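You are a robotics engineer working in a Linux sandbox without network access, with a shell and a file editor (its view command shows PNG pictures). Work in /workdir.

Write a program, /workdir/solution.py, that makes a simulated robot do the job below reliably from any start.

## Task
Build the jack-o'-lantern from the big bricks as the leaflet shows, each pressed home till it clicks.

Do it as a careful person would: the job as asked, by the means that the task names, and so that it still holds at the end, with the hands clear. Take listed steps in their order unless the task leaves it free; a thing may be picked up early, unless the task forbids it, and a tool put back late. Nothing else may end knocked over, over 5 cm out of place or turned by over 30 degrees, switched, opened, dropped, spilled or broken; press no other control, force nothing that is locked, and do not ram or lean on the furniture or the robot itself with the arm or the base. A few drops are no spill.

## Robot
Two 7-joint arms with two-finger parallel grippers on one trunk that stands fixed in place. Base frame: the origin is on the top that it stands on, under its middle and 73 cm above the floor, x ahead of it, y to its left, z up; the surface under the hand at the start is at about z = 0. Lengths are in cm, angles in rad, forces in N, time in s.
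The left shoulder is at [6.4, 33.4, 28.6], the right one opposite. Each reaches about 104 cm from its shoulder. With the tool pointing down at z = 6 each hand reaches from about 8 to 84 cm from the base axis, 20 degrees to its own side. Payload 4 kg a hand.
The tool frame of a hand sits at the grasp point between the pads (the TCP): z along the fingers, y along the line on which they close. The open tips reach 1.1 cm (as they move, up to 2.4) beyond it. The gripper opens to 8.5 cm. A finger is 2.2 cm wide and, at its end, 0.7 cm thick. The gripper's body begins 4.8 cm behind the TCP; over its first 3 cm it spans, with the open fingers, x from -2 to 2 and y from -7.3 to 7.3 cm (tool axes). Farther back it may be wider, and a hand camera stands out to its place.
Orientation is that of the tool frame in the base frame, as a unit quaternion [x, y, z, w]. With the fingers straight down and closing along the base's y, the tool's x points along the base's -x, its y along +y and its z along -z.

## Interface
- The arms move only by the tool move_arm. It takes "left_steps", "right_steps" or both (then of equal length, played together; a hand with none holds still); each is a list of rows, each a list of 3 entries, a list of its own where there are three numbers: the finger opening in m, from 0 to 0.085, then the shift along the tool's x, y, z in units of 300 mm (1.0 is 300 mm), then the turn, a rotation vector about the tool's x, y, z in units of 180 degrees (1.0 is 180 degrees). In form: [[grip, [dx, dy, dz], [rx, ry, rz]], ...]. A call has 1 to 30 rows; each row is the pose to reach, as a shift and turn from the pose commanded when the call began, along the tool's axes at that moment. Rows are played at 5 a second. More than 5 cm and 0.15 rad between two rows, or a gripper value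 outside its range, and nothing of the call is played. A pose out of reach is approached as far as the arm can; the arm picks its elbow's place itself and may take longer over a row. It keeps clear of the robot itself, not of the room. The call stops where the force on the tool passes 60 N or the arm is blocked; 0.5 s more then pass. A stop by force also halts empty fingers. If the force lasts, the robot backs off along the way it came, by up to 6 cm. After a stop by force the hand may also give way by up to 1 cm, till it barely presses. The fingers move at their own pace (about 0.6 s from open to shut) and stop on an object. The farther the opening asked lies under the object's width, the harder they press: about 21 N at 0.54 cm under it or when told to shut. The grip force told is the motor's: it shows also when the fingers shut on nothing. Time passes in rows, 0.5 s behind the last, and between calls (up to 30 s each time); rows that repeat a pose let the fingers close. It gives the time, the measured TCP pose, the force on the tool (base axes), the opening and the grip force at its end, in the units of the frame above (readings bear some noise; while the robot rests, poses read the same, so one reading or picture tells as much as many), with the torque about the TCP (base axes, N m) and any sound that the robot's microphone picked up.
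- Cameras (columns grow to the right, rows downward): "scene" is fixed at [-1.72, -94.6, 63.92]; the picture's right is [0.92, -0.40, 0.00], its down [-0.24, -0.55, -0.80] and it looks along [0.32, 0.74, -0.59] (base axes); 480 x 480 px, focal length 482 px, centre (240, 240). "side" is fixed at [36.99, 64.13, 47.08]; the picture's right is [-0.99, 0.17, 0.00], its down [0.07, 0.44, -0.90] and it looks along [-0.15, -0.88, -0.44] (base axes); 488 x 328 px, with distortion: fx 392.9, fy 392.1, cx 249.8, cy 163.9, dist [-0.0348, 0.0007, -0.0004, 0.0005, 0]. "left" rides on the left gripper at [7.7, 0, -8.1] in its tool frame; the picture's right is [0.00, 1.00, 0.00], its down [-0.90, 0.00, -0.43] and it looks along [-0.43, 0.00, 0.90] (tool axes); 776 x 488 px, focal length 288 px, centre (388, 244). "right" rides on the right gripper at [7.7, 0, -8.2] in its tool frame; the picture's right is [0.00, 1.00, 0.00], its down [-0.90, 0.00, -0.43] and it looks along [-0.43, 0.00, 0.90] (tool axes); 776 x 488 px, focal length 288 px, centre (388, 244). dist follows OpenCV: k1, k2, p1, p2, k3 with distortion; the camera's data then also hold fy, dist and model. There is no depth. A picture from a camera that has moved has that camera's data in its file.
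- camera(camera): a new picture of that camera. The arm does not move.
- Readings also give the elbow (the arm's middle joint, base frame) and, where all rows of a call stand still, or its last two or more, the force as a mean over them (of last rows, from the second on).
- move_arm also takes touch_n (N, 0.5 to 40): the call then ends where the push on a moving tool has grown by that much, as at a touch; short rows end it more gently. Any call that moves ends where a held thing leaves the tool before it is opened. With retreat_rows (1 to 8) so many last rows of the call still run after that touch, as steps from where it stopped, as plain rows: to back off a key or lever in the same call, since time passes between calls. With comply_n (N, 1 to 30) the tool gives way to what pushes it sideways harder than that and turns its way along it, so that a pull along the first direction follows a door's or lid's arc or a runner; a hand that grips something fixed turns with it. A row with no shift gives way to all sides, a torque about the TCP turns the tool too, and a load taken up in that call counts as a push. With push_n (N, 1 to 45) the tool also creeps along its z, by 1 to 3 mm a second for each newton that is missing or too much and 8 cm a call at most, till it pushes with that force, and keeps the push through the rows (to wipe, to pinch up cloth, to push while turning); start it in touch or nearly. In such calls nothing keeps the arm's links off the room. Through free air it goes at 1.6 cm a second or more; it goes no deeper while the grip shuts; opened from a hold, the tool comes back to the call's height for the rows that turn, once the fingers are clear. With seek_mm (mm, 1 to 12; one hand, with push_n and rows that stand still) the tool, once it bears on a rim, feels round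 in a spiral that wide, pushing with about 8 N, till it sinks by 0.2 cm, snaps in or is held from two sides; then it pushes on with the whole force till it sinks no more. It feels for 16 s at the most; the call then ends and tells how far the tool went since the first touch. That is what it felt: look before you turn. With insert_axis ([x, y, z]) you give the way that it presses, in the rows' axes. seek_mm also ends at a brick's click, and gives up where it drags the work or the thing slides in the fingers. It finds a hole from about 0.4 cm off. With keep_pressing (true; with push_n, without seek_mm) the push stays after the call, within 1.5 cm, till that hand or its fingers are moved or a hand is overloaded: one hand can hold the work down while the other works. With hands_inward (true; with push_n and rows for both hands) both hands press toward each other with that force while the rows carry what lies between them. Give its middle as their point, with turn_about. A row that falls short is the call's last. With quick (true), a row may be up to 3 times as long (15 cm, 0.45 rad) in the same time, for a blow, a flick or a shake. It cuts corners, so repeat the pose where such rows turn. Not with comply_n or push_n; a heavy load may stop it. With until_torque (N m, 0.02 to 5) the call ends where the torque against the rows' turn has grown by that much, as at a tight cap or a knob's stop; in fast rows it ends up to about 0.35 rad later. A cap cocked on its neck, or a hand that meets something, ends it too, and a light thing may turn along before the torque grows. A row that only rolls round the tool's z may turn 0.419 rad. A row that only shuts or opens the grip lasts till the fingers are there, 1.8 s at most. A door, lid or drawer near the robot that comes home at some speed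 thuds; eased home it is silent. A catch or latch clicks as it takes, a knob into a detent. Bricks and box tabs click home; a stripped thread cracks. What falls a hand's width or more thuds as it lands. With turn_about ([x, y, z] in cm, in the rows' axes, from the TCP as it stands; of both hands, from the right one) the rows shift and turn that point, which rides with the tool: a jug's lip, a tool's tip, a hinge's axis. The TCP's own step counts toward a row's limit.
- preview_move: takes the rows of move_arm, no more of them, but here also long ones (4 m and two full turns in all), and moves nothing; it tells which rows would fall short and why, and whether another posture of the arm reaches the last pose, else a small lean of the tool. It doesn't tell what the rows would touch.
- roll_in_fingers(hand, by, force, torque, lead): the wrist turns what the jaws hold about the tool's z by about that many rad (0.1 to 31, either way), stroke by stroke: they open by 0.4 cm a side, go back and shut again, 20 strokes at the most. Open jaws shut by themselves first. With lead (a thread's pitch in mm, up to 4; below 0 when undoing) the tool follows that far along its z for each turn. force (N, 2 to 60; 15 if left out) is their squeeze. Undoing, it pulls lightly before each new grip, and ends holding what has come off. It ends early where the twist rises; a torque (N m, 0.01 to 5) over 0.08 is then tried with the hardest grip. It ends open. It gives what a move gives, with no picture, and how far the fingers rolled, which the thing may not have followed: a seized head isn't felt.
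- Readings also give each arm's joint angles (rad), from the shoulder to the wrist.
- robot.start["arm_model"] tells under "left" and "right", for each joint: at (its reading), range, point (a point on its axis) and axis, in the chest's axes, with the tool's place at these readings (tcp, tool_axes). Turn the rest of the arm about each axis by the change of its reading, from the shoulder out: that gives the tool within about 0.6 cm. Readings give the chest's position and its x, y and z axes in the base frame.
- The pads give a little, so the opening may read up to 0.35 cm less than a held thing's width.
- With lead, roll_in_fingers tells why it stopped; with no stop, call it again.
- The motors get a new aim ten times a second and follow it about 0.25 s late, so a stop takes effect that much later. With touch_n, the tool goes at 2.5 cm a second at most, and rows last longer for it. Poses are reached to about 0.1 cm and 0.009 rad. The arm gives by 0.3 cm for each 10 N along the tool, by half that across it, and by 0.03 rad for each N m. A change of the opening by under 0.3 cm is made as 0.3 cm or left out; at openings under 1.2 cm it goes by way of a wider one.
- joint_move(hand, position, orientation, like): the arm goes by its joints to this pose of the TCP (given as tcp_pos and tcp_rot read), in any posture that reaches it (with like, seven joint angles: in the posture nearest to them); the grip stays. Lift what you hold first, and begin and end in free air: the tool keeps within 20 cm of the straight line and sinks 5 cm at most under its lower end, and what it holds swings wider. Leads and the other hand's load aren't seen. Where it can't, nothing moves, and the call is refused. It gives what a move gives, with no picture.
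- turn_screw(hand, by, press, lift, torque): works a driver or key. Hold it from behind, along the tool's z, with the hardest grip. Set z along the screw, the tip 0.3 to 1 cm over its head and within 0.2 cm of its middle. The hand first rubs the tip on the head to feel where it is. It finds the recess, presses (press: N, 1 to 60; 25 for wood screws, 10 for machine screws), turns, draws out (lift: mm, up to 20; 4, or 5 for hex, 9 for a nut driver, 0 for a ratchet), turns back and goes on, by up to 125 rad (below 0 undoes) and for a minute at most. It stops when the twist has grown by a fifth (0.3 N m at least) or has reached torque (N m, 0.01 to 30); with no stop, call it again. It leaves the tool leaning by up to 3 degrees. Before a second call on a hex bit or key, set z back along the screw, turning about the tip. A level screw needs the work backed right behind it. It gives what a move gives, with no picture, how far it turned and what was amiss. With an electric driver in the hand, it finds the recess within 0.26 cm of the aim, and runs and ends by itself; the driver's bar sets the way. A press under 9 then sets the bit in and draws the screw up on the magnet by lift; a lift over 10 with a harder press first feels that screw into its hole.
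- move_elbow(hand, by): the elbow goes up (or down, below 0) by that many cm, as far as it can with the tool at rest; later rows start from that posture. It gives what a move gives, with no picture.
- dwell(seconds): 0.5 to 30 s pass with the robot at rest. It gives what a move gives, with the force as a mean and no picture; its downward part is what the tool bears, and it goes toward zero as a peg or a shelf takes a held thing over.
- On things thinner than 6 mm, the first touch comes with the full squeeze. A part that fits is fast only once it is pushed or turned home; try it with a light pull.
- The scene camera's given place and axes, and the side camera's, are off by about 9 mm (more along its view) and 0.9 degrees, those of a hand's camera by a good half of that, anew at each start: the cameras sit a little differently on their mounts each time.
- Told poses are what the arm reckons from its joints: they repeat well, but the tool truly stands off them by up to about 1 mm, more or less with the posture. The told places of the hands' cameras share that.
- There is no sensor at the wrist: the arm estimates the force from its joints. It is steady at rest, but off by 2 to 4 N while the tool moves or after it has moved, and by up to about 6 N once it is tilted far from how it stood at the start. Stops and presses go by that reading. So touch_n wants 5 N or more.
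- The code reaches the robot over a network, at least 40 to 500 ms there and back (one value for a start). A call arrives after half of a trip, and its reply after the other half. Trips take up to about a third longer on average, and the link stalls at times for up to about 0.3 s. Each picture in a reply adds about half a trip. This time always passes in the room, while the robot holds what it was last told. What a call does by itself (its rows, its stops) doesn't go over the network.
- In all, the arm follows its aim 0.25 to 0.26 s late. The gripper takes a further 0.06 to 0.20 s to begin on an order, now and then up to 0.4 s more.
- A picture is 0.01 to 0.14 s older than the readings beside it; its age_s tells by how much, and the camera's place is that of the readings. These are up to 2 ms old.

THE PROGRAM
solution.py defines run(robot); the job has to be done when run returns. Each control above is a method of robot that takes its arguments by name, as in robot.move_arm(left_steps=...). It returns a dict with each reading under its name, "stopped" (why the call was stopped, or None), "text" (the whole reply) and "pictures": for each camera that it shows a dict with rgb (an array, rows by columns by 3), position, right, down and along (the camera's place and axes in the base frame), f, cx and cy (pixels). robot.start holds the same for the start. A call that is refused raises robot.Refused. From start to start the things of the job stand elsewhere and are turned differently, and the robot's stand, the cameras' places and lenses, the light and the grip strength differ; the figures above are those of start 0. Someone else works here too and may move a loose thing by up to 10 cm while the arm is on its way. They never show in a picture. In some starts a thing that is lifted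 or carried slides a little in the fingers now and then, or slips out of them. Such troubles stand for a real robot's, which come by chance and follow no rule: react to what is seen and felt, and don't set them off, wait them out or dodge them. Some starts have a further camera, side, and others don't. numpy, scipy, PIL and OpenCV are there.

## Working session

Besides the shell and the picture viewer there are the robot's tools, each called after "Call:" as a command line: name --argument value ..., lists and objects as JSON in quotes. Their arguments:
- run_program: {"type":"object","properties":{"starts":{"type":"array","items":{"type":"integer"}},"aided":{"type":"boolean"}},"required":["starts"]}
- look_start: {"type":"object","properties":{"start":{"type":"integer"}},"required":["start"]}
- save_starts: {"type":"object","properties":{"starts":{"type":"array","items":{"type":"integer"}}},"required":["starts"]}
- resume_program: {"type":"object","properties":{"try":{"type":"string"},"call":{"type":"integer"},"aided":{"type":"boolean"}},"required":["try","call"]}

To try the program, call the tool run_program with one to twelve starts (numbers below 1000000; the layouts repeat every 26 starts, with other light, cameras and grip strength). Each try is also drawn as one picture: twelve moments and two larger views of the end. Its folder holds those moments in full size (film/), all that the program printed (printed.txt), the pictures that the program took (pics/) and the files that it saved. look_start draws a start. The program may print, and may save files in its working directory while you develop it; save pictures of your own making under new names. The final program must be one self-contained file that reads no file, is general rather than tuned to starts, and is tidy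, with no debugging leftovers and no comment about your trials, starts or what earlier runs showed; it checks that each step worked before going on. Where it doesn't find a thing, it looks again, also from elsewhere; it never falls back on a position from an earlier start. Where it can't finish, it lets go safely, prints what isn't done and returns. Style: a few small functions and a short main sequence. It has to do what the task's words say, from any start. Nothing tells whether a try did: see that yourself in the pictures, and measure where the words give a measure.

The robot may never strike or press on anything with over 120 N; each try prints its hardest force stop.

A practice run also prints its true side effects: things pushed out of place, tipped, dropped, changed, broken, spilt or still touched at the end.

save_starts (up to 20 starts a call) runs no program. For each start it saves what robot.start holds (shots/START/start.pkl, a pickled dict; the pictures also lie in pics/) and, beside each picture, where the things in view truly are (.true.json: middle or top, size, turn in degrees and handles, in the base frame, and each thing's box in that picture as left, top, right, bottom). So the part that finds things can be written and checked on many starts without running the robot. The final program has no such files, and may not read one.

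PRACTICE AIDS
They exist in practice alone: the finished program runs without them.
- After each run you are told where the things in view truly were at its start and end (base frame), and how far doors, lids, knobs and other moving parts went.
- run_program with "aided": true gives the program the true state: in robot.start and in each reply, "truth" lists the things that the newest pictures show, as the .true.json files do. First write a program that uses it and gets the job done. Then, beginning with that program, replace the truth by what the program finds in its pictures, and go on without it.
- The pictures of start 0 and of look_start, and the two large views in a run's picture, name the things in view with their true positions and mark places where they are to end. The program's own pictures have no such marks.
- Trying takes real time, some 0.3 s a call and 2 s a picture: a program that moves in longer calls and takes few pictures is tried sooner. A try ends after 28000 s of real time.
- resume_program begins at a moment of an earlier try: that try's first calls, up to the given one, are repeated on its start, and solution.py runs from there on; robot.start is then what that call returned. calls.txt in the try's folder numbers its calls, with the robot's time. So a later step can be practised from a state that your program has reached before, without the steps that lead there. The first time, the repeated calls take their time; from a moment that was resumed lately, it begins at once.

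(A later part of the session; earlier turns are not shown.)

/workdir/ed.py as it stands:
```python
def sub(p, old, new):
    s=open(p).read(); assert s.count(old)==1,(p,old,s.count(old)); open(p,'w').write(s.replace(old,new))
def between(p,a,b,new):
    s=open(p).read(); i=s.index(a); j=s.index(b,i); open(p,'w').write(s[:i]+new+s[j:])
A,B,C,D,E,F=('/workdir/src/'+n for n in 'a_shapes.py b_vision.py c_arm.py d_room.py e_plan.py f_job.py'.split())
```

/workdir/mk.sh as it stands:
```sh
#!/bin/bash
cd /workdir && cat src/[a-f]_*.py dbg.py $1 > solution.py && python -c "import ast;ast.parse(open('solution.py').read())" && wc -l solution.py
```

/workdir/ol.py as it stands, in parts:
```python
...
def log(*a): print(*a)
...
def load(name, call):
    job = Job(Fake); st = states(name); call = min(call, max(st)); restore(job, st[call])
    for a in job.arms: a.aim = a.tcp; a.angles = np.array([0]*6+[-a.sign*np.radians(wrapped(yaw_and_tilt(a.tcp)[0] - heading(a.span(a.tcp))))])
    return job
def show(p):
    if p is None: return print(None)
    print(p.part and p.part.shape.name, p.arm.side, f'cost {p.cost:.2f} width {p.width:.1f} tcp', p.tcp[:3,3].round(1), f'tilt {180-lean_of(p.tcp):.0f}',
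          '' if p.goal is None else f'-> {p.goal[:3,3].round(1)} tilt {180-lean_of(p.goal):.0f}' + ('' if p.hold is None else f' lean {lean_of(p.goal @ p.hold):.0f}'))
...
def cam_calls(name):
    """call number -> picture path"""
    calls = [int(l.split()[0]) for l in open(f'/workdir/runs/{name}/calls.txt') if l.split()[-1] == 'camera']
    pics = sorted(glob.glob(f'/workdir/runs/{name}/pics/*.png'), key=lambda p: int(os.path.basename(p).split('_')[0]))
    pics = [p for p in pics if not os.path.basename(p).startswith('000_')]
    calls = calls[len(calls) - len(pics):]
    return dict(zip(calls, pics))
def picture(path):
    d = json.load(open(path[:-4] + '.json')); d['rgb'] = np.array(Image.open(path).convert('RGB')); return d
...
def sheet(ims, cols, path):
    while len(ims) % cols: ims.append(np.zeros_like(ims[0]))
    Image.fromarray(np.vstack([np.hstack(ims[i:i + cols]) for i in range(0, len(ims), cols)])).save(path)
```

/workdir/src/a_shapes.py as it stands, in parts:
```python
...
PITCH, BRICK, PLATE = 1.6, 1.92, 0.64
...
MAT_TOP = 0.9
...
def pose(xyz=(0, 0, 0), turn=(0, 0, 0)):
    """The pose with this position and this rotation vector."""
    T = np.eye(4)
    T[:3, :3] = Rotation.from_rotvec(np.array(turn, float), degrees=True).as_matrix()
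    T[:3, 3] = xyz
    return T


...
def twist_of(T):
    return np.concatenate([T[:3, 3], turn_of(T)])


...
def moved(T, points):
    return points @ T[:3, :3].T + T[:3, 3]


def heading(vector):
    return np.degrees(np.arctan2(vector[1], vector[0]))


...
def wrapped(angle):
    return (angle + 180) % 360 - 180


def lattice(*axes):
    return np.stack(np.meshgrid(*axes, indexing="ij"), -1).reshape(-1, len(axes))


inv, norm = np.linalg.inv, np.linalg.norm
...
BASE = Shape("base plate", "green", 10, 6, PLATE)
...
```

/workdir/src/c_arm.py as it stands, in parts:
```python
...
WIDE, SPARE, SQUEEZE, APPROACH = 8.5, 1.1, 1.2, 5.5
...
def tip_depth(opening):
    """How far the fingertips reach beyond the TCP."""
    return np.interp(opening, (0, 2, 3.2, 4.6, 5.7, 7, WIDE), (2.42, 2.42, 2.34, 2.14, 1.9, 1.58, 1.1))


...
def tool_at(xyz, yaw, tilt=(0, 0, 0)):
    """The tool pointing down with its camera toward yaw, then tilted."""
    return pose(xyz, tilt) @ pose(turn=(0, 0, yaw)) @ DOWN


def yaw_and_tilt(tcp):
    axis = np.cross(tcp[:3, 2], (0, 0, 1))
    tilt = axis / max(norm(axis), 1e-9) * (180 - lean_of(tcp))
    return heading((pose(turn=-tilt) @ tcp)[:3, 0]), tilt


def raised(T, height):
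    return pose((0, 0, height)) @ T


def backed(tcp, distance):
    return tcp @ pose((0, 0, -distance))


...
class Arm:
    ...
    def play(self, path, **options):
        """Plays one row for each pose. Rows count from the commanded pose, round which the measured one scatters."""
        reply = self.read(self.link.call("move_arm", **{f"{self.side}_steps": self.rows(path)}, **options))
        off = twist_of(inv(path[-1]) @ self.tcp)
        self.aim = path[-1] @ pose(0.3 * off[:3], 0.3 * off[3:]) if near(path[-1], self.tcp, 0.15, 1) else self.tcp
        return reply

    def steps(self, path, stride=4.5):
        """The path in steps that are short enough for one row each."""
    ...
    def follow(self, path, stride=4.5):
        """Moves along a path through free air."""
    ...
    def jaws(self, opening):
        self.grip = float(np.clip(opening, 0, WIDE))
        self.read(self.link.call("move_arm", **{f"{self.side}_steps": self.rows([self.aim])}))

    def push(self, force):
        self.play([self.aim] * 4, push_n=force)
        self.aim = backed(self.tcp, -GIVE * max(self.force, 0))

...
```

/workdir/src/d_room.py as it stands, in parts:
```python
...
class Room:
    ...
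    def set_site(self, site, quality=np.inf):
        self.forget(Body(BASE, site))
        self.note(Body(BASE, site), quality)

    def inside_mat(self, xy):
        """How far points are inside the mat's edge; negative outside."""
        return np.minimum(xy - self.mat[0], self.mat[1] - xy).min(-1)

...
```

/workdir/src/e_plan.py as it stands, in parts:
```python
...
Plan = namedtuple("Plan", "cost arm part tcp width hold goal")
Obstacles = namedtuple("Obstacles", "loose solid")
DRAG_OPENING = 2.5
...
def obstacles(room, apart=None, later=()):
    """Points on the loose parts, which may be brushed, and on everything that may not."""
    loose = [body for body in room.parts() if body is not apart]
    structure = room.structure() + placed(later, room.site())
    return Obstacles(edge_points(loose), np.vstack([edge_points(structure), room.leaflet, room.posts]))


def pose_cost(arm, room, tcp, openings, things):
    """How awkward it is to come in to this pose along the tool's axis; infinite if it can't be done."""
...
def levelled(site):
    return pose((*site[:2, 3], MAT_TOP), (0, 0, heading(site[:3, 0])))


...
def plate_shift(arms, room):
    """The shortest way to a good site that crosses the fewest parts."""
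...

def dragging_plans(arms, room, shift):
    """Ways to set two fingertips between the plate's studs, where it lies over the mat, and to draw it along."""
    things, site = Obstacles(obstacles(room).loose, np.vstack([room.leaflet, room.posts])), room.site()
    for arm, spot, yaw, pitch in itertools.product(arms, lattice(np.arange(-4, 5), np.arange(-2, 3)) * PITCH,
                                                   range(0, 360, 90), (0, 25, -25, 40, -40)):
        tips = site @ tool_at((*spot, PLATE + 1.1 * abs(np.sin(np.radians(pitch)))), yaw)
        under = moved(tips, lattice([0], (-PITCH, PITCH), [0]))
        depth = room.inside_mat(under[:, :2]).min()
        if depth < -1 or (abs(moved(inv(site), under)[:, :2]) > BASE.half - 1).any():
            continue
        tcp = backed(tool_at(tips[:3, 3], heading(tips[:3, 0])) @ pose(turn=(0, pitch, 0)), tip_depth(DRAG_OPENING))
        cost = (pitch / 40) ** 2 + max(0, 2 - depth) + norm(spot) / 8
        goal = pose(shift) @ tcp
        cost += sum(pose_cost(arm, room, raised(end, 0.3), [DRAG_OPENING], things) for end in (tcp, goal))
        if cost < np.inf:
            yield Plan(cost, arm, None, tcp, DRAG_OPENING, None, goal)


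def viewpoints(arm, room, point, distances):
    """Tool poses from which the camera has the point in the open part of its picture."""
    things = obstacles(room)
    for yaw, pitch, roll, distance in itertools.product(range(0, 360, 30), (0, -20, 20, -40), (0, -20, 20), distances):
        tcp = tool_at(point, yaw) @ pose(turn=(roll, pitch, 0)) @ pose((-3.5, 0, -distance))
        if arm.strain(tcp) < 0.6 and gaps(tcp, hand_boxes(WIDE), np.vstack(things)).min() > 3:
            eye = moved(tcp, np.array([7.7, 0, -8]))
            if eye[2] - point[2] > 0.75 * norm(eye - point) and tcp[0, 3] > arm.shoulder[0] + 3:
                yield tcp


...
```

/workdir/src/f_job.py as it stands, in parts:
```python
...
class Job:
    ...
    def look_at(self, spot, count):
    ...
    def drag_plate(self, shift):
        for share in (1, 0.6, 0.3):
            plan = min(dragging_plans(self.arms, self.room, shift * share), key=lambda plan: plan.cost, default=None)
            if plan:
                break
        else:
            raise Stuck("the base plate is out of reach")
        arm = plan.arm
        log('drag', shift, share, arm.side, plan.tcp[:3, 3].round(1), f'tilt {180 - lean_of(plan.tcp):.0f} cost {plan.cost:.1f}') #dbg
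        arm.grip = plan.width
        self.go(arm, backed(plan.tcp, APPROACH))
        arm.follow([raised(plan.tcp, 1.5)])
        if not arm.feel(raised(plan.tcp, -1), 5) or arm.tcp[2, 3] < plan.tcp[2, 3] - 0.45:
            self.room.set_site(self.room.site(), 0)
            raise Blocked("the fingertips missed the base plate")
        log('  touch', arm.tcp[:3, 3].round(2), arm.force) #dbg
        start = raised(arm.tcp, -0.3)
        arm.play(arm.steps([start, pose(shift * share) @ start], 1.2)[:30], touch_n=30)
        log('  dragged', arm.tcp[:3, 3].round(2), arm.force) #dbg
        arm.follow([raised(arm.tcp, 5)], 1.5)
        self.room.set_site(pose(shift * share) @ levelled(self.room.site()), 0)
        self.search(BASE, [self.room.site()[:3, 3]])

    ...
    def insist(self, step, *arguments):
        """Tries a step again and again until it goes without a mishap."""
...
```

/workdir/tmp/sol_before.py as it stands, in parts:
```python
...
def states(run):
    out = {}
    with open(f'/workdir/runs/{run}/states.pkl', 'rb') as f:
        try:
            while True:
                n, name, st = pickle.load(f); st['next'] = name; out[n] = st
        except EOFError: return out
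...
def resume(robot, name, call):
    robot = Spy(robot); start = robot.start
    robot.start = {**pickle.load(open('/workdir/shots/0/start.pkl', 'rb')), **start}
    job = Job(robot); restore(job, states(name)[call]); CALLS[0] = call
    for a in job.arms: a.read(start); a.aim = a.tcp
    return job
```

View /workdir/tmp/v.png

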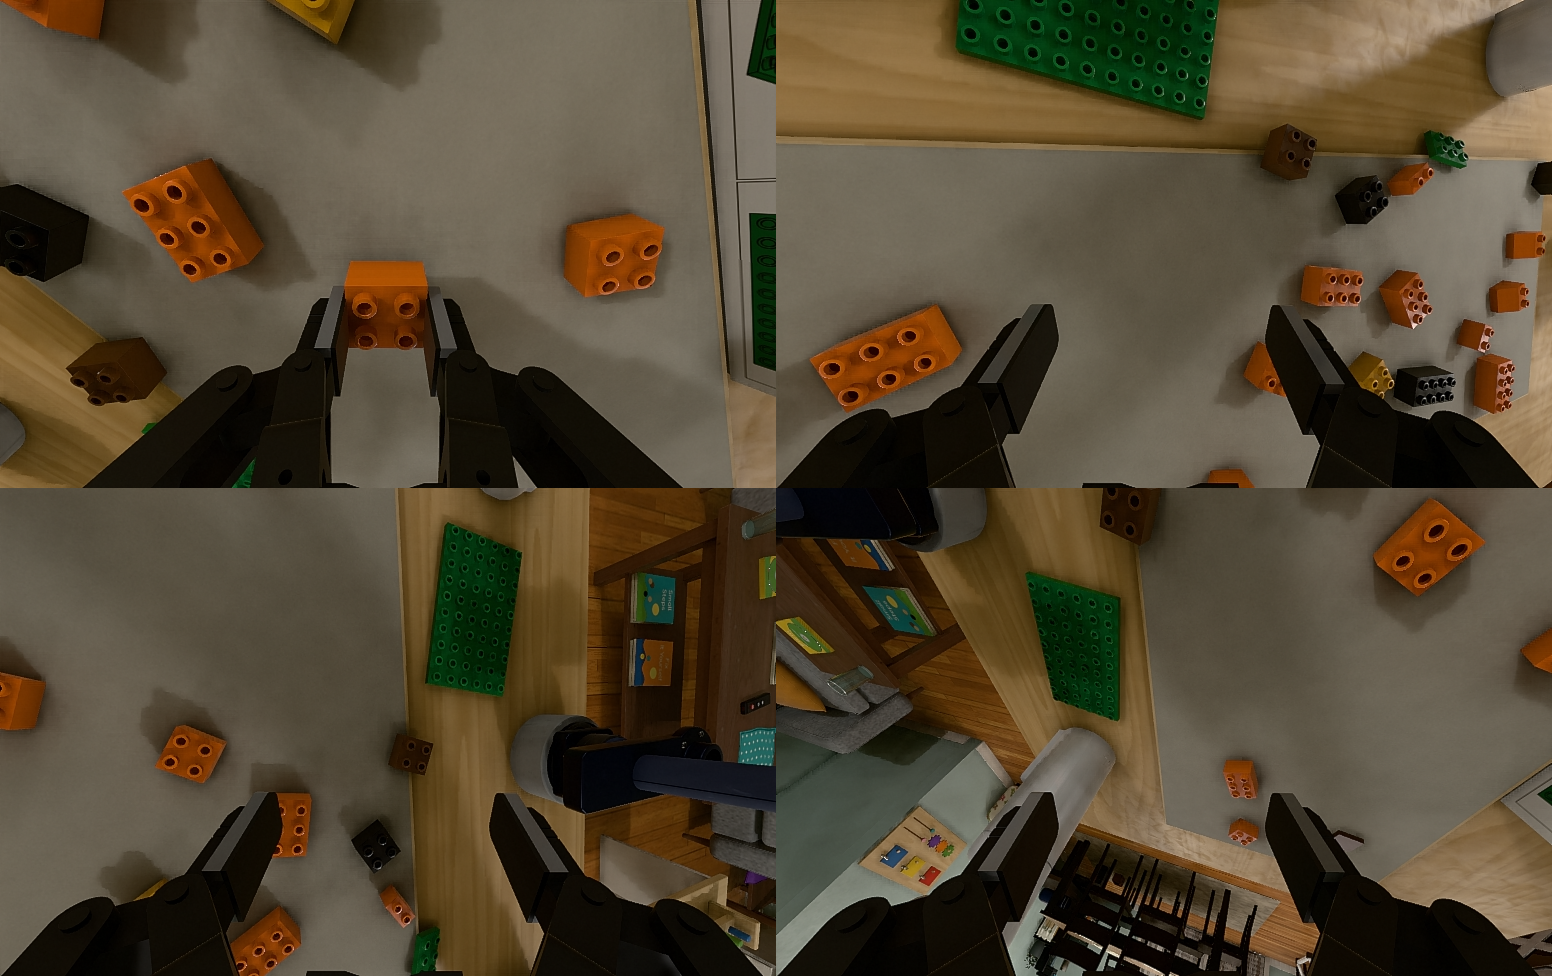

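```bash
cd /workdir; cat > tmp/p.py <<'E'
from ed import *
between(E,'def dragging_plans(','def viewpoints','''def off_mat(site):
    """Whether the plate lies flat on the table, below the mat's edge."""
    return moved(site, BASE.outline[:8])[:, 2].max() < PLATE + MAT_TOP / 2


def dragging_plans(arms, room, shift):
    """Ways to set two fingertips between the plate's studs, where a push doesn't tip it, and to draw it along."""
    things, site = Obstacles(obstacles(room).loose, np.vstack([room.leaflet, room.posts])), room.site()
    for arm, spot, yaw, pitch in itertools.product(arms, lattice(np.arange(-4, 5), np.arange(-2, 3)) * PITCH,
                                                   range(0, 360, 90), (0, 25, -25, 40, -40)):
        tips = site @ tool_at((*spot, PLATE + 1.1 * abs(np.sin(np.radians(pitch)))), yaw)
        under = moved(tips, lattice([0], (-PITCH, PITCH), [0]))
        depth = 2 if off_mat(site) else room.inside_mat(under[:, :2]).min()
        if depth < -1 or (abs(moved(inv(site), under)[:, :2]) > BASE.half - 1).any():
            continue
        tcp = backed(tool_at(tips[:3, 3], heading(tips[:3, 0])) @ pose(turn=(0, pitch, 0)), tip_depth(DRAG_OPENING))
        cost = (pitch / 40) ** 2 + max(0, 2 - depth) + norm(spot) / 8
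        goal = raised(pose(shift) @ tcp, MAT_TOP * off_mat(site))
        cost += sum(pose_cost(arm, room, raised(end, 0.3), [DRAG_OPENING], things) for end in (tcp, goal))
        if cost < np.inf:
            yield Plan(cost, arm, None, tcp, DRAG_OPENING, None, goal)


''')
between(F,'''        start = raised(arm.tcp, -0.3)
''','''        arm.follow([raised(arm.tcp, 5)], 1.5)''','''        start, way = raised(arm.tcp, -0.3), pose(shift * share)
        path = [start, way @ start]
        if off_mat(self.room.site()):  # To get over the mat's edge, it is pinched by its studs and lifted.
            arm.push(8)
            arm.jaws(plan.width - SQUEEZE)
            log('  pinched', arm.tcp[:3, 3].round(2), arm.force, arm.opening) #dbg
            path = [raised(start, MAT_TOP + 0.9), raised(way @ start, MAT_TOP + 0.9), raised(way @ start, MAT_TOP + 0.3)]
        arm.play(arm.steps(path, 1.2)[:30], touch_n=30)
        log('  dragged', arm.tcp[:3, 3].round(2), arm.force, arm.opening) #dbg
        arm.jaws(plan.width + 0.2)
''')
sub(F,'self.room.set_site(pose(shift * share) @ levelled(self.room.site()), 0)','self.room.set_site(way @ levelled(self.room.site()), 0)')
E
python tmp/p.py; cat > tmp/e.py <<'E'
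def run(robot):
    job = resume(robot, '044_start1112', 79)
    job.room.set_site(pose((9.5,-16.1,-0.0),(0,0,-100.6)), 0)
    job.look_at(job.room.site()[:3,3], 2)
    job.insist(job.prepare_site)
    log('site', twist_of(job.room.site()).round(1))
E
./mk.sh tmp/e.py; cat > tmp/a6.py <<'E'
from ol import *
job=load('044_start1112',99999); room=job.room
print(twist_of(room.site()), off_mat(room.site()))
sh=plate_shift(job.arms, room); print(sh)
for p in sorted(dragging_plans(job.arms, room, sh), key=lambda p:p.cost)[:6]: show(p)
E
python tmp/a6.py
```

```text
1759 solution.py
[   9.51612701  -16.09683411   -0.05797656   -0.23565698    0.08700498 -100.60191136] True
[16.  0.  0.]
None left cost 0.00 width 2.5 tcp [  9.5 -16.1   3. ] tilt 0 -> [ 25.5 -16.1   3.9] tilt 0
None left cost 0.00 width 2.5 tcp [  9.5 -16.1   3. ] tilt 0 -> [ 25.5 -16.1   3.9] tilt 0
None left cost 0.20 width 2.5 tcp [  9.8 -14.5   3. ] tilt 0 -> [ 25.8 -14.5   3.9] tilt 0
None left cost 0.20 width 2.5 tcp [  9.8 -14.5   3. ] tilt 0 -> [ 25.8 -14.5   3.9] tilt 0
None left cost 0.20 width 2.5 tcp [  9.8 -14.5   3. ] tilt 0 -> [ 25.8 -14.5   3.9] tilt 0
None left cost 0.20 width 2.5 tcp [  7.9 -15.8   3. ] tilt 0 -> [ 23.9 -15.8   3.9] tilt 0
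```

Call:
resume_program --try "044_start1112" --call 79

```text
start 1112: the program crashed; ended at 474 s after 90 calls; force stops 0; side effects: none; picture: runs/045_start1112/film.png
truly, at the start (base frame, cm): green base plate middle [15.7, -16.7, 1.2], turned -104.0 degrees; orange two-by-three brick middle [30.0, 2.3, 2.1], turned 80.0 degrees; orange two-by-three brick middle [38.2, -40.7, 2.1], turned 1.0 degrees; orange two-by-two brick middle [31.5, -41.7, 2.1], turned -22.0 degrees; black two-by-four brick middle [43.0, 16.0, 2.1], turned 80.0 degrees; orange two-by-two brick middle [46.3, -9.0, 2.1], turned 162.0 degrees; orange two-by-three brick middle [32.7, 12.4, 2.1], turned -151.0 degrees; yellow two-by-two brick middle [39.9, 7.3, 2.1], turned -59.0 degrees; orange two-by-three brick middle [29.5, -29.0, 2.1], turned -72.0 degrees; orange one-by-two brick middle [20.7, 12.5, 2.1], turned 122.0 degrees; black two-by-two brick middle [22.5, 5.9, 2.1], turned -61.0 degrees; orange two-by-two brick middle [32.2, -7.7, 2.1], turned -127.0 degrees; black two-by-two brick middle [20.8, 40.6, 2.1], turned 153.0 degrees; orange one-by-two brick middle [39.1, 25.1, 2.1], turned 157.0 degrees; orange two-by-two sloped brick middle [29.1, 35.0, 2.1], turned -87.0 degrees; orange two-by-four brick middle [46.3, 29.8, 2.1], turned -2.0 degrees
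truly, at the end (base frame, cm): green base plate middle [9.3, -17.1, 0.5], turned -101.0 degrees; orange two-by-three brick middle [30.0, 2.3, 2.1], turned 80.0 degrees; orange two-by-three brick middle [38.2, -40.7, 2.1], turned 1.0 degrees; orange two-by-two brick middle [31.5, -41.7, 2.1], turned -22.0 degrees; black two-by-four brick middle [43.0, 16.0, 2.1], turned 80.0 degrees; orange two-by-two brick middle [46.3, -9.0, 2.1], turned 162.0 degrees; orange two-by-three brick middle [32.7, 12.4, 2.1], turned -151.0 degrees; yellow two-by-two brick middle [39.9, 7.3, 2.1], turned -59.0 degrees; orange two-by-three brick middle [29.5, -29.0, 2.1], turned -72.0 degrees; orange one-by-two brick middle [20.7, 12.5, 2.1], turned 122.0 degrees; black two-by-two brick middle [22.5, 5.9, 2.1], turned -61.0 degrees; orange two-by-two brick middle [36.2, -4.4, 2.1], turned -120.0 degrees; black two-by-two brick middle [20.8, 40.6, 2.1], turned 153.0 degrees; orange one-by-two brick middle [39.1, 25.1, 2.1], turned 157.0 degrees; orange two-by-two sloped brick middle [29.1, 35.0, 2.1], turned -87.0 degrees; orange two-by-four brick middle [46.3, 29.8, 2.1], turned -2.0 degrees
Traceback (most recent call last):
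  File "solution.py", line 1758, in run
    job.insist(job.prepare_site)
    ~~~~~~~~~~^^^^^^^^^^^^^^^^^^
  File "solution.py", line 1665, in insist
    return step(*arguments)
  File "solution.py", line 1481, in prepare_site
    raise Stuck("the base plate could not be brought to a good place")
<run_path>.Stuck: the base plate could not be brought to a good place
```

```bash
cd /workdir; cat runs/045_start1112/log.txt | cut -c1-200; cat runs/045_start1112/printed.txt | head; ls runs/045_start1112/pics | tail -8
```

```text
[84] site [  9.5 -16.1  -0. ] -101 0.4
[84] drag [16.  0.  0.] 1 left [  9.6 -16.1   3. ] tilt 0 cost 0.0
[87]   touch [  9.58 -16.09   3.22] 0.7989790799327651
[89]   pinched [  9.56 -16.16   3.26] 8.400163090240268 2.38
[90]   dragged [  9.52 -16.02   3.81] 1.999339040859747 1.37
[92] search base plate [ 26. -16.   1.]
[101] site [  9.5 -16.   -0. ] -101 0.2
[101] drag [16.  0.  0.] 1 left [  9.5 -16.    3. ] tilt 0 cost 0.0
[104]   touch [  9.48 -16.04   3.2 ] 2.4
[106]   pinched [  9.48 -16.13   3.24] 8.299263307509058 2.41
[107]   dragged [  9.52 -15.9    3.82] 1.3993145495074826 1.33
[109] search base plate [ 25. -16.   1.]
[118] site [  9.5 -16.1  -0. ] -101 0.3
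[118] drag [16.  0.  0.] 1 left [  9.5 -16.1   3. ] tilt 0 cost 0.0
[121]   touch [  9.54 -16.14   3.24] 0.9002472336357862
[123] STOPPED stopped in row 1 (left hand): the held thing left the tool; the commanded pose is now the measured one
[123]   pinched [  9.57 -16.11   3.41] 3.0972333993954315 1.3
[124]   dragged [ 25.62 -15.95   4.72] 1.2035577656463015 1.3
[126] search base plate [ 25. -16.   1.]
[135] site [  9.5 -16.6  -0. ] -101 0.3
[135] drag [16.  0.  0.] 1 left [  9.5 -16.6   3. ] tilt 0 cost 0.0
[138]   touch [  9.52 -16.67   3.24] 0.900481657092581
[140]   pinched [  9.51 -16.8    3.16] 9.910322513485191 2.48
[141]   dragged [  9.47 -16.57   3.74] 1.7990919391583222 1.33
[143] search base plate [ 25. -17.   1.]
[152] site [  9.4 -16.8  -0.1] -101 0.3
[152] drag [16.  0.  0.] 1 left [  9.4 -16.8   3. ] tilt 0 cost 0.0
[155]   touch [  9.39 -16.9    3.21] 0.9981173419461736
[157]   pinched [  9.4  -16.95   3.19] 9.606969910119577 2.48
[158]   dragged [  9.33 -16.73   3.84] 0.2970315257805405 1.3
[160] search base plate [ 25. -17.   1.]
Traceback (most recent call last):
  File "solution.py", line 1758, in run
    job.insist(job.prepare_site)
    ~~~~~~~~~~^^^^^^^^^^^^^^^^^^
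  File "solution.py", line 1665, in insist
    return step(*arguments)
196_left.json
196_left.png
198_left.json
198_left.png
201_left.json
201_left.png
203_left.json
203_left.png
```

View /workdir/runs/045_start1112/film.png

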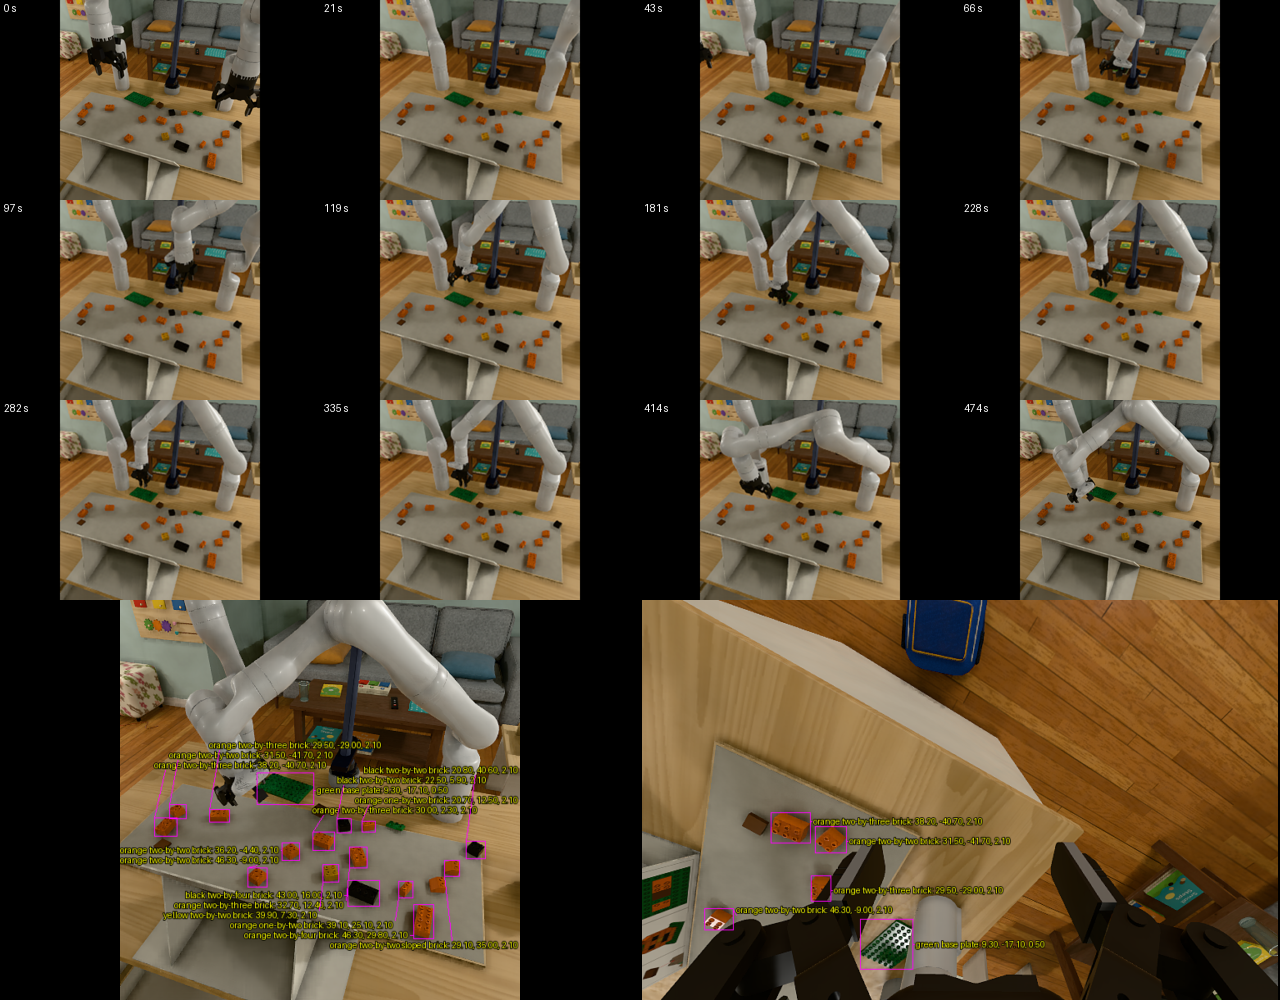

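```bash
cd /workdir; sed -n '/^\[555\]/,/^\[60[0-9]\]/p' runs/044_start1108/log.txt | cut -c1-150 | head -30; ./mk.sh; cat > tmp/a7.py <<'E'
from ol import *
for d in sorted(glob.glob('/workdir/runs/0[2-4]*')):
    run=os.path.basename(d)
    if not os.path.exists(d+'/states.pkl'): continue
    try: S=states(run)
    except Exception: continue
    last=None; out=[]
    for n,st in S.items():
        if not st['room']: continue
        P=[P for k,P,q in st['room'][1] if k=='base plate']
        if not P: continue
        nb=st['room'][2]; nb=nb if isinstance(nb,int) else len(nb)
        if last is not None and nb>0 and (norm(P[0][:2,3]-last[:2,3])>1 or abs(wrapped(heading(P[0][:3,0])-heading(last[:3,0])))>5): out.append(f'{n}(b{nb}):{twist_of(last)[[0,1,5]].round(1)}->{twist_of(P[0])[[0,1,2,5]].round(1)}')
        last=P[0]
    if out: print(run,*out[:5])
E
python tmp/a7.py; grep -c 'no longer where' runs/0{35,39,40,44}*/log.txt | awk -F: '{printf "%s ", $2}'; python - <<'E'
import json,glob
for s in range(26):
    for f in glob.glob(f'/workdir/shots/{s}/**/*scene*.true.json', recursive=True)[:1]:
        d=json.load(open(f)); d=d if isinstance(d,list) else d.get('things',d)
        print(s,[ (t.get('middle'),t.get('turn')) for t in d if 'base' in t['name']])
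E
```

```text
[555]   hold [-0.05 -0.02  0.04  0.14 -0.21 -0.  ] 0.79 26 3.16
[557]   hold [-0.15  0.02 -0.03  0.09  0.34  0.03] 0.77 37 3.16
[558]   set down [ 30.07 -54.4    0.9 ] 0
[562] take brown 2x2 [ 30.3 -54.5   1.9] right  tilt 0 lean 0 cost 1.4
[567]   hold [-0.04 -0.04 -0.06 -0.04  0.31 -0.09] 0.91 79 3.16
[569]   hold [-0.07  0.05  0.06 -0.07 -0.35  0.05] 0.75 71 3.16
[569]   site [-1.66 -0.09 -0.01  0.01 -0.02  2.55] 0.02 11
[569] TROUBLE the structure is not where it was [ 23.  -21.6  18.3]
[572]   hold [ 0.06 -0.06 -0.04 -0.02  0.37 -0.13] 0.87 76 3.16
[574]   hold [-0.12 -0.01  0.02 -0.03 -0.06  0.07] 0.86 75 3.16
[575] STOPPED stopped in row 13 (right hand): the held thing left the tool; the commanded pose is now the measured one
[575]   short right_joint angles: [-1.312, 0.274, -0.822, 2.316, -0.204, 0.981, 1.66] | stopped in row 13 (right hand): the held thing left the tool; 
[575] TROUBLE the right hand did not get through: stopped in row 13 (right hand): the held thing left the tool [ 23.7 -33.6  17.4]
[584]   settle brown 2x2 4 3 -> brown 2x2 257 0.92 18 [ 28.  -29.4   1.9] 0
[584] search base plate [ 23. -22.   1.]
[595]   settle brown 2x2 4 4 -> brown tile -17 0.43 74 [ 28.2 -29.6   2.1] 8
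[595] search brown 2x2 [ 24. -34.  17.]
[606]   settle brown 2x2 4 4 -> brown 2x2 307 0.87 43 [ 27.8 -30.8   1.9] 1
1753 solution.py
044_start1108 595(b17):[  23.   -21.7 -112.3]->[ 27.2 -23.5   1.  176.5]
044_start1114 126(b2):[ 29.4  -6.1 -88.8]->[ 29.5  -4.5   0.9 -88.7]
2 0 0 0 0 0 0 0 0 0 1 0 0 0 0 1 1 1 0 0 1 1 0 0 0 0 0 0 2 0 0 [(None, None)]
1 [(None, None)]
2 [(None, None)]
3 [(None, None)]
4 [(None, None)]
5 [(None, None)]
6 [(None, None)]
7 [(None, None)]
8 [(None, None)]
9 [(None, None)]
10 [(None, None)]
11 [(None, None)]
12 [(None, None)]
13 [(None, None)]
14 [(None, None)]
15 [(None, None)]
16 [(None, None)]
17 [(None, None)]
18 [(None, None)]
19 [(None, None)]
20 [(None, None)]
21 [(None, None)]
22 [(None, None)]
23 [(None, None)]
24 [(None, None)]
25 [(None, None)]
```

```bash
cd /workdir; awk -F'[][]' '$2>=500 && $2<=569' runs/044_start1108/log.txt | cut -c1-150; cat > tmp/a8.py <<'E'
from ol import *
run='044_start1108'
S=states(run)
for n in range(520,570):
    st=S[n]; print(n, st['next'][:4], *[f"{twist_of(a[3])[:3].round(0)} yaw {yaw_and_tilt(a[3])[0]:.0f} tilt {yaw_and_tilt(a[3])[1][:2].round()}" for a in st['arms']])
cc=[c for c in cam_calls(run) if 520<c<=569]; print(cc)
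sheet([cv2.resize(picture(cam_calls(run)[c])['rgb'],None,fx=.6,fy=.6) for c in cc],3,'/workdir/tmp/v.png')
E
python tmp/a8.py
```

```text
[500]   push 11 [-0.   -0.08 -0.28 -0.03  0.19  0.  ] 10.9 14
[501]   sound heard: click
[501]   push 17 [ 0.09 -0.1   0.02  0.13  0.16 -0.15] 18.3 15
[503] BUILT 15
[505] take orange slope [36.5 17.9  1.9] left  tilt 0 lean 0 cost 0.5
[510]   hold [-0.03 -0.02 -0.06 -0.01 -0.48 -0.02] 0.61 52 3.16
[512]   hold [-0.1   0.1  -0.01 -0.03 -0.93  0.14] 0.72 55 3.16
[512]   site [ 0.05  0.04 -0.02 -0.07 -0.03  0.16] 0.84 480
[515]   hold [-0.    0.02  0.02  0.02  0.17  0.04] 0.76 58 3.16
[515]   site [-0.03  0.   -0.01 -0.05 -0.01  0.07] 0.84 446
[516]   down (-0.04, 0.02) [-0.04  0.   -0.32  0.03 -0.01 -0.08] 3.6 15
[517]   push 11 [-0.02 -0.05 -0.11  0.03 -0.01 -0.08] 8.2 15
[518]   sound heard: click
[518]   push 17 [ 0.09 -0.06  0.01  0.    0.24 -0.08] 16.2 16
[520] BUILT 16
[522] take green 2x3 plate [46.4  0.9  1.2] left  tilt 0 lean 0 cost 0.1
[527]   hold [-0.01  0.04 -0.12 -0.09 -0.2   0.28] 0.82 88 3.16
[529]   hold [ 0.01  0.05  0.01 -0.14 -0.26  0.03] 0.92 97 3.16
[529]   site [ 0.14  0.05  0.04 -0.02  0.    0.02] 0.82 454
[532]   hold [-0.01 -0.02  0.02 -0.05  0.44  0.03] 0.83 89 3.16
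[532]   site [-0.04 -0.    0.02 -0.02  0.   -0.  ] 0.85 410
[533]   down (-0.04, 0.02) [ 0.01  0.   -0.33  0.19 -0.22 -0.23] 5.0 16
[534]   push 11 [ 0.04 -0.02 -0.29  0.12 -0.13 -0.23] 11.5 16
[535]   push 17 [ 0.07 -0.08 -0.24  0.22 -0.07 -0.07] 17.2 16
[537]   hold [-0.03  0.01 -0.05  0.   -0.34  0.07] 0.81 86 3.16
[537]   site [-0.   -0.13  0.61 -0.42  0.18  0.06] 0.8 388
[537]   came along
[543]   press 17.25 green 2x3 plate [ 0.03 -0.08  0.15 -0.1   0.19  0.11] 11.5 16
[544]   sound heard: click
[544]   press 26.5 green 2x3 plate [ 0.04 -0.06  0.51  0.09  0.32  0.11] 21.8 17
[545] BUILT 17
[550] take brown 2x2 [ 13.5 -37.3   1. ] right move tilt 40 lean 0 cost 1.8
[555]   hold [-0.05 -0.02  0.04  0.14 -0.21 -0.  ] 0.79 26 3.16
[557]   hold [-0.15  0.02 -0.03  0.09  0.34  0.03] 0.77 37 3.16
[558]   set down [ 30.07 -54.4    0.9 ] 0
[562] take brown 2x2 [ 30.3 -54.5   1.9] right  tilt 0 lean 0 cost 1.4
[567]   hold [-0.04 -0.04 -0.06 -0.04  0.31 -0.09] 0.91 79 3.16
[569]   hold [-0.07  0.05  0.06 -0.07 -0.35  0.05] 0.75 71 3.16
[569]   site [-1.66 -0.09 -0.01  0.01 -0.02  2.55] 0.02 11
[569] TROUBLE the structure is not where it was [ 23.  -21.6  18.3]
520 move [ 21. -26.  16.] yaw -112 tilt [ 1. -1.] [ 20. -68.  28.] yaw -60 tilt [0. 0.]
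521 came [46.  1.  9.] yaw -121 tilt [0. 0.] [ 20. -68.  28.] yaw -60 tilt [0. 0.]
522 move [46.  1.  9.] yaw -121 tilt [0. 0.] [ 20. -68.  28.] yaw -60 tilt [0. 0.]
523 move [46.  1.  7.] yaw -121 tilt [ 0. -0.] [ 20. -68.  28.] yaw -60 tilt [0. 0.]
524 move [46.  1.  3.] yaw -121 tilt [-0. -0.] [ 20. -68.  28.] yaw -60 tilt [0. 0.]
525 move [46.  1.  3.] yaw -121 tilt [-0. -0.] [ 20. -68.  28.] yaw -60 tilt [0. 0.]
526 came [46.  1.  6.] yaw -121 tilt [-0. -0.] [ 20. -68.  28.] yaw -60 tilt [0. 0.]
527 move [46.  1.  6.] yaw -121 tilt [-0. -0.] [ 20. -68.  28.] yaw -60 tilt [0. 0.]
528 came [ 23. -21.  17.] yaw -112 tilt [-0. -0.] [ 20. -68.  28.] yaw -60 tilt [0. 0.]
529 move [ 23. -21.  17.] yaw -112 tilt [-0. -0.] [ 20. -68.  28.] yaw -60 tilt [0. 0.]
530 move [ 23. -21.  17.] yaw -112 tilt [ 0. -0.] [ 20. -68.  28.] yaw -60 tilt [0. 0.]
531 came [ 23. -21.  14.] yaw -112 tilt [ 0. -0.] [ 20. -68.  28.] yaw -60 tilt [0. 0.]
532 move [ 23. -21.  14.] yaw -112 tilt [ 0. -0.] [ 20. -68.  28.] yaw -60 tilt [0. 0.]
533 move [ 23. -21.  14.] yaw -112 tilt [ 0. -1.] [ 20. -68.  28.] yaw -60 tilt [0. 0.]
534 move [ 23. -21.  14.] yaw -112 tilt [ 0. -0.] [ 20. -68.  28.] yaw -60 tilt [0. 0.]
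535 move [ 23. -21.  14.] yaw -113 tilt [-0. -0.] [ 20. -68.  28.] yaw -60 tilt [0. 0.]
536 came [ 23. -21.  15.] yaw -112 tilt [-0.  0.] [ 20. -68.  28.] yaw -60 tilt [0. 0.]
537 move [ 23. -21.  15.] yaw -112 tilt [-0.  0.] [ 20. -68.  28.] yaw -60 tilt [0. 0.]
538 move [ 23. -21.  14.] yaw -112 tilt [-0. -0.] [ 20. -68.  28.] yaw -60 tilt [0. 0.]
539 move [ 23. -21.  14.] yaw -112 tilt [-0. -0.] [ 20. -68.  28.] yaw -60 tilt [0. 0.]
540 move [ 23. -21.  18.] yaw -112 tilt [-0. -0.] [ 20. -68.  28.] yaw -60 tilt [0. 0.]
541 move [ 23. -21.  17.] yaw -112 tilt [-0. -0.] [ 20. -68.  28.] yaw -60 tilt [0. 0.]
542 move [ 23. -21.  15.] yaw -112 tilt [-0. -0.] [ 20. -68.  28.] yaw -60 tilt [0. 0.]
543 move [ 23. -21.  14.] yaw -112 tilt [-0.  0.] [ 20. -68.  28.] yaw -60 tilt [0. 0.]
544 move [ 23. -21.  14.] yaw -112 tilt [-0.  0.] [ 20. -68.  28.] yaw -60 tilt [0. 0.]
545 move [ 23. -21.  18.] yaw -112 tilt [0. 0.] [ 20. -68.  28.] yaw -60 tilt [0. 0.]
546 move [26. 57. 27.] yaw 27 tilt [0. 0.] [ 20. -68.  28.] yaw -60 tilt [0. 0.]
547 move [26. 57. 26.] yaw 27 tilt [-0.  0.] [ 20. -68.  28.] yaw -60 tilt [0. 0.]
548 move [20. 68. 28.] yaw 60 tilt [-0. -0.] [ 20. -68.  28.] yaw -60 tilt [0. 0.]
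549 came [20. 68. 28.] yaw 60 tilt [-0. -0.] [ 19. -37.   7.] yaw 4 tilt [-3. 40.]
550 move [20. 68. 28.] yaw 60 tilt [-0. -0.] [ 19. -37.   7.] yaw 4 tilt [-3. 40.]
551 move [20. 68. 28.] yaw 60 tilt [-0. -0.] [ 18. -37.   5.] yaw 4 tilt [-3. 40.]
552 move [20. 68. 28.] yaw 60 tilt [-0. -0.] [ 16. -37.   3.] yaw 4 tilt [-3. 40.]
553 move [20. 68. 28.] yaw 60 tilt [-0. -0.] [ 16. -37.   3.] yaw 4 tilt [-3. 40.]
554 came [20. 68. 28.] yaw 60 tilt [-0. -0.] [ 16. -37.   6.] yaw 4 tilt [-3. 40.]
555 move [20. 68. 28.] yaw 60 tilt [-0. -0.] [ 16. -37.   6.] yaw 4 tilt [-3. 40.]
556 came [20. 68. 28.] yaw 60 tilt [-0. -0.] [ 32. -54.   6.] yaw 0 tilt [-0. 40.]
557 move [20. 68. 28.] yaw 60 tilt [-0. -0.] [ 32. -54.   6.] yaw 0 tilt [-0. 40.]
558 move [20. 68. 28.] yaw 60 tilt [-0. -0.] [ 32. -54.   4.] yaw 0 tilt [-0. 40.]
559 move [20. 68. 28.] yaw 60 tilt [-0. -0.] [ 32. -54.   4.] yaw 0 tilt [-0. 40.]
560 move [20. 68. 28.] yaw 60 tilt [-0. -0.] [ 35. -54.   7.] yaw -0 tilt [-0. 40.]
561 came [20. 68. 28.] yaw 60 tilt [-0. -0.] [ 30. -54.   9.] yaw 0 tilt [-0. -0.]
562 move [20. 68. 28.] yaw 60 tilt [-0. -0.] [ 30. -54.   9.] yaw 0 tilt [-0. -0.]
563 move [20. 68. 28.] yaw 60 tilt [-0. -0.] [ 30. -54.   7.] yaw 0 tilt [0. 0.]
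564 move [20. 68. 28.] yaw 60 tilt [-0. -0.] [ 30. -54.   4.] yaw 0 tilt [ 0. -0.]
565 move [20. 68. 28.] yaw 60 tilt [-0. -0.] [ 30. -54.   4.] yaw 0 tilt [-0. -0.]
566 came [20. 68. 28.] yaw 60 tilt [-0. -0.] [ 30. -54.   7.] yaw 0 tilt [-0. -0.]
567 move [20. 68. 28.] yaw 60 tilt [-0. -0.] [ 30. -54.   7.] yaw 0 tilt [-0. -0.]
568 came [20. 68. 28.] yaw 60 tilt [-0. -0.] [ 23. -22.  18.] yaw -113 tilt [0. 0.]
569 move [20. 68. 28.] yaw 60 tilt [-0. -0.] [ 23. -22.  18.] yaw -113 tilt [0. 0.]
[522, 527, 529, 532, 537, 550, 555, 557, 562, 567, 569]
```

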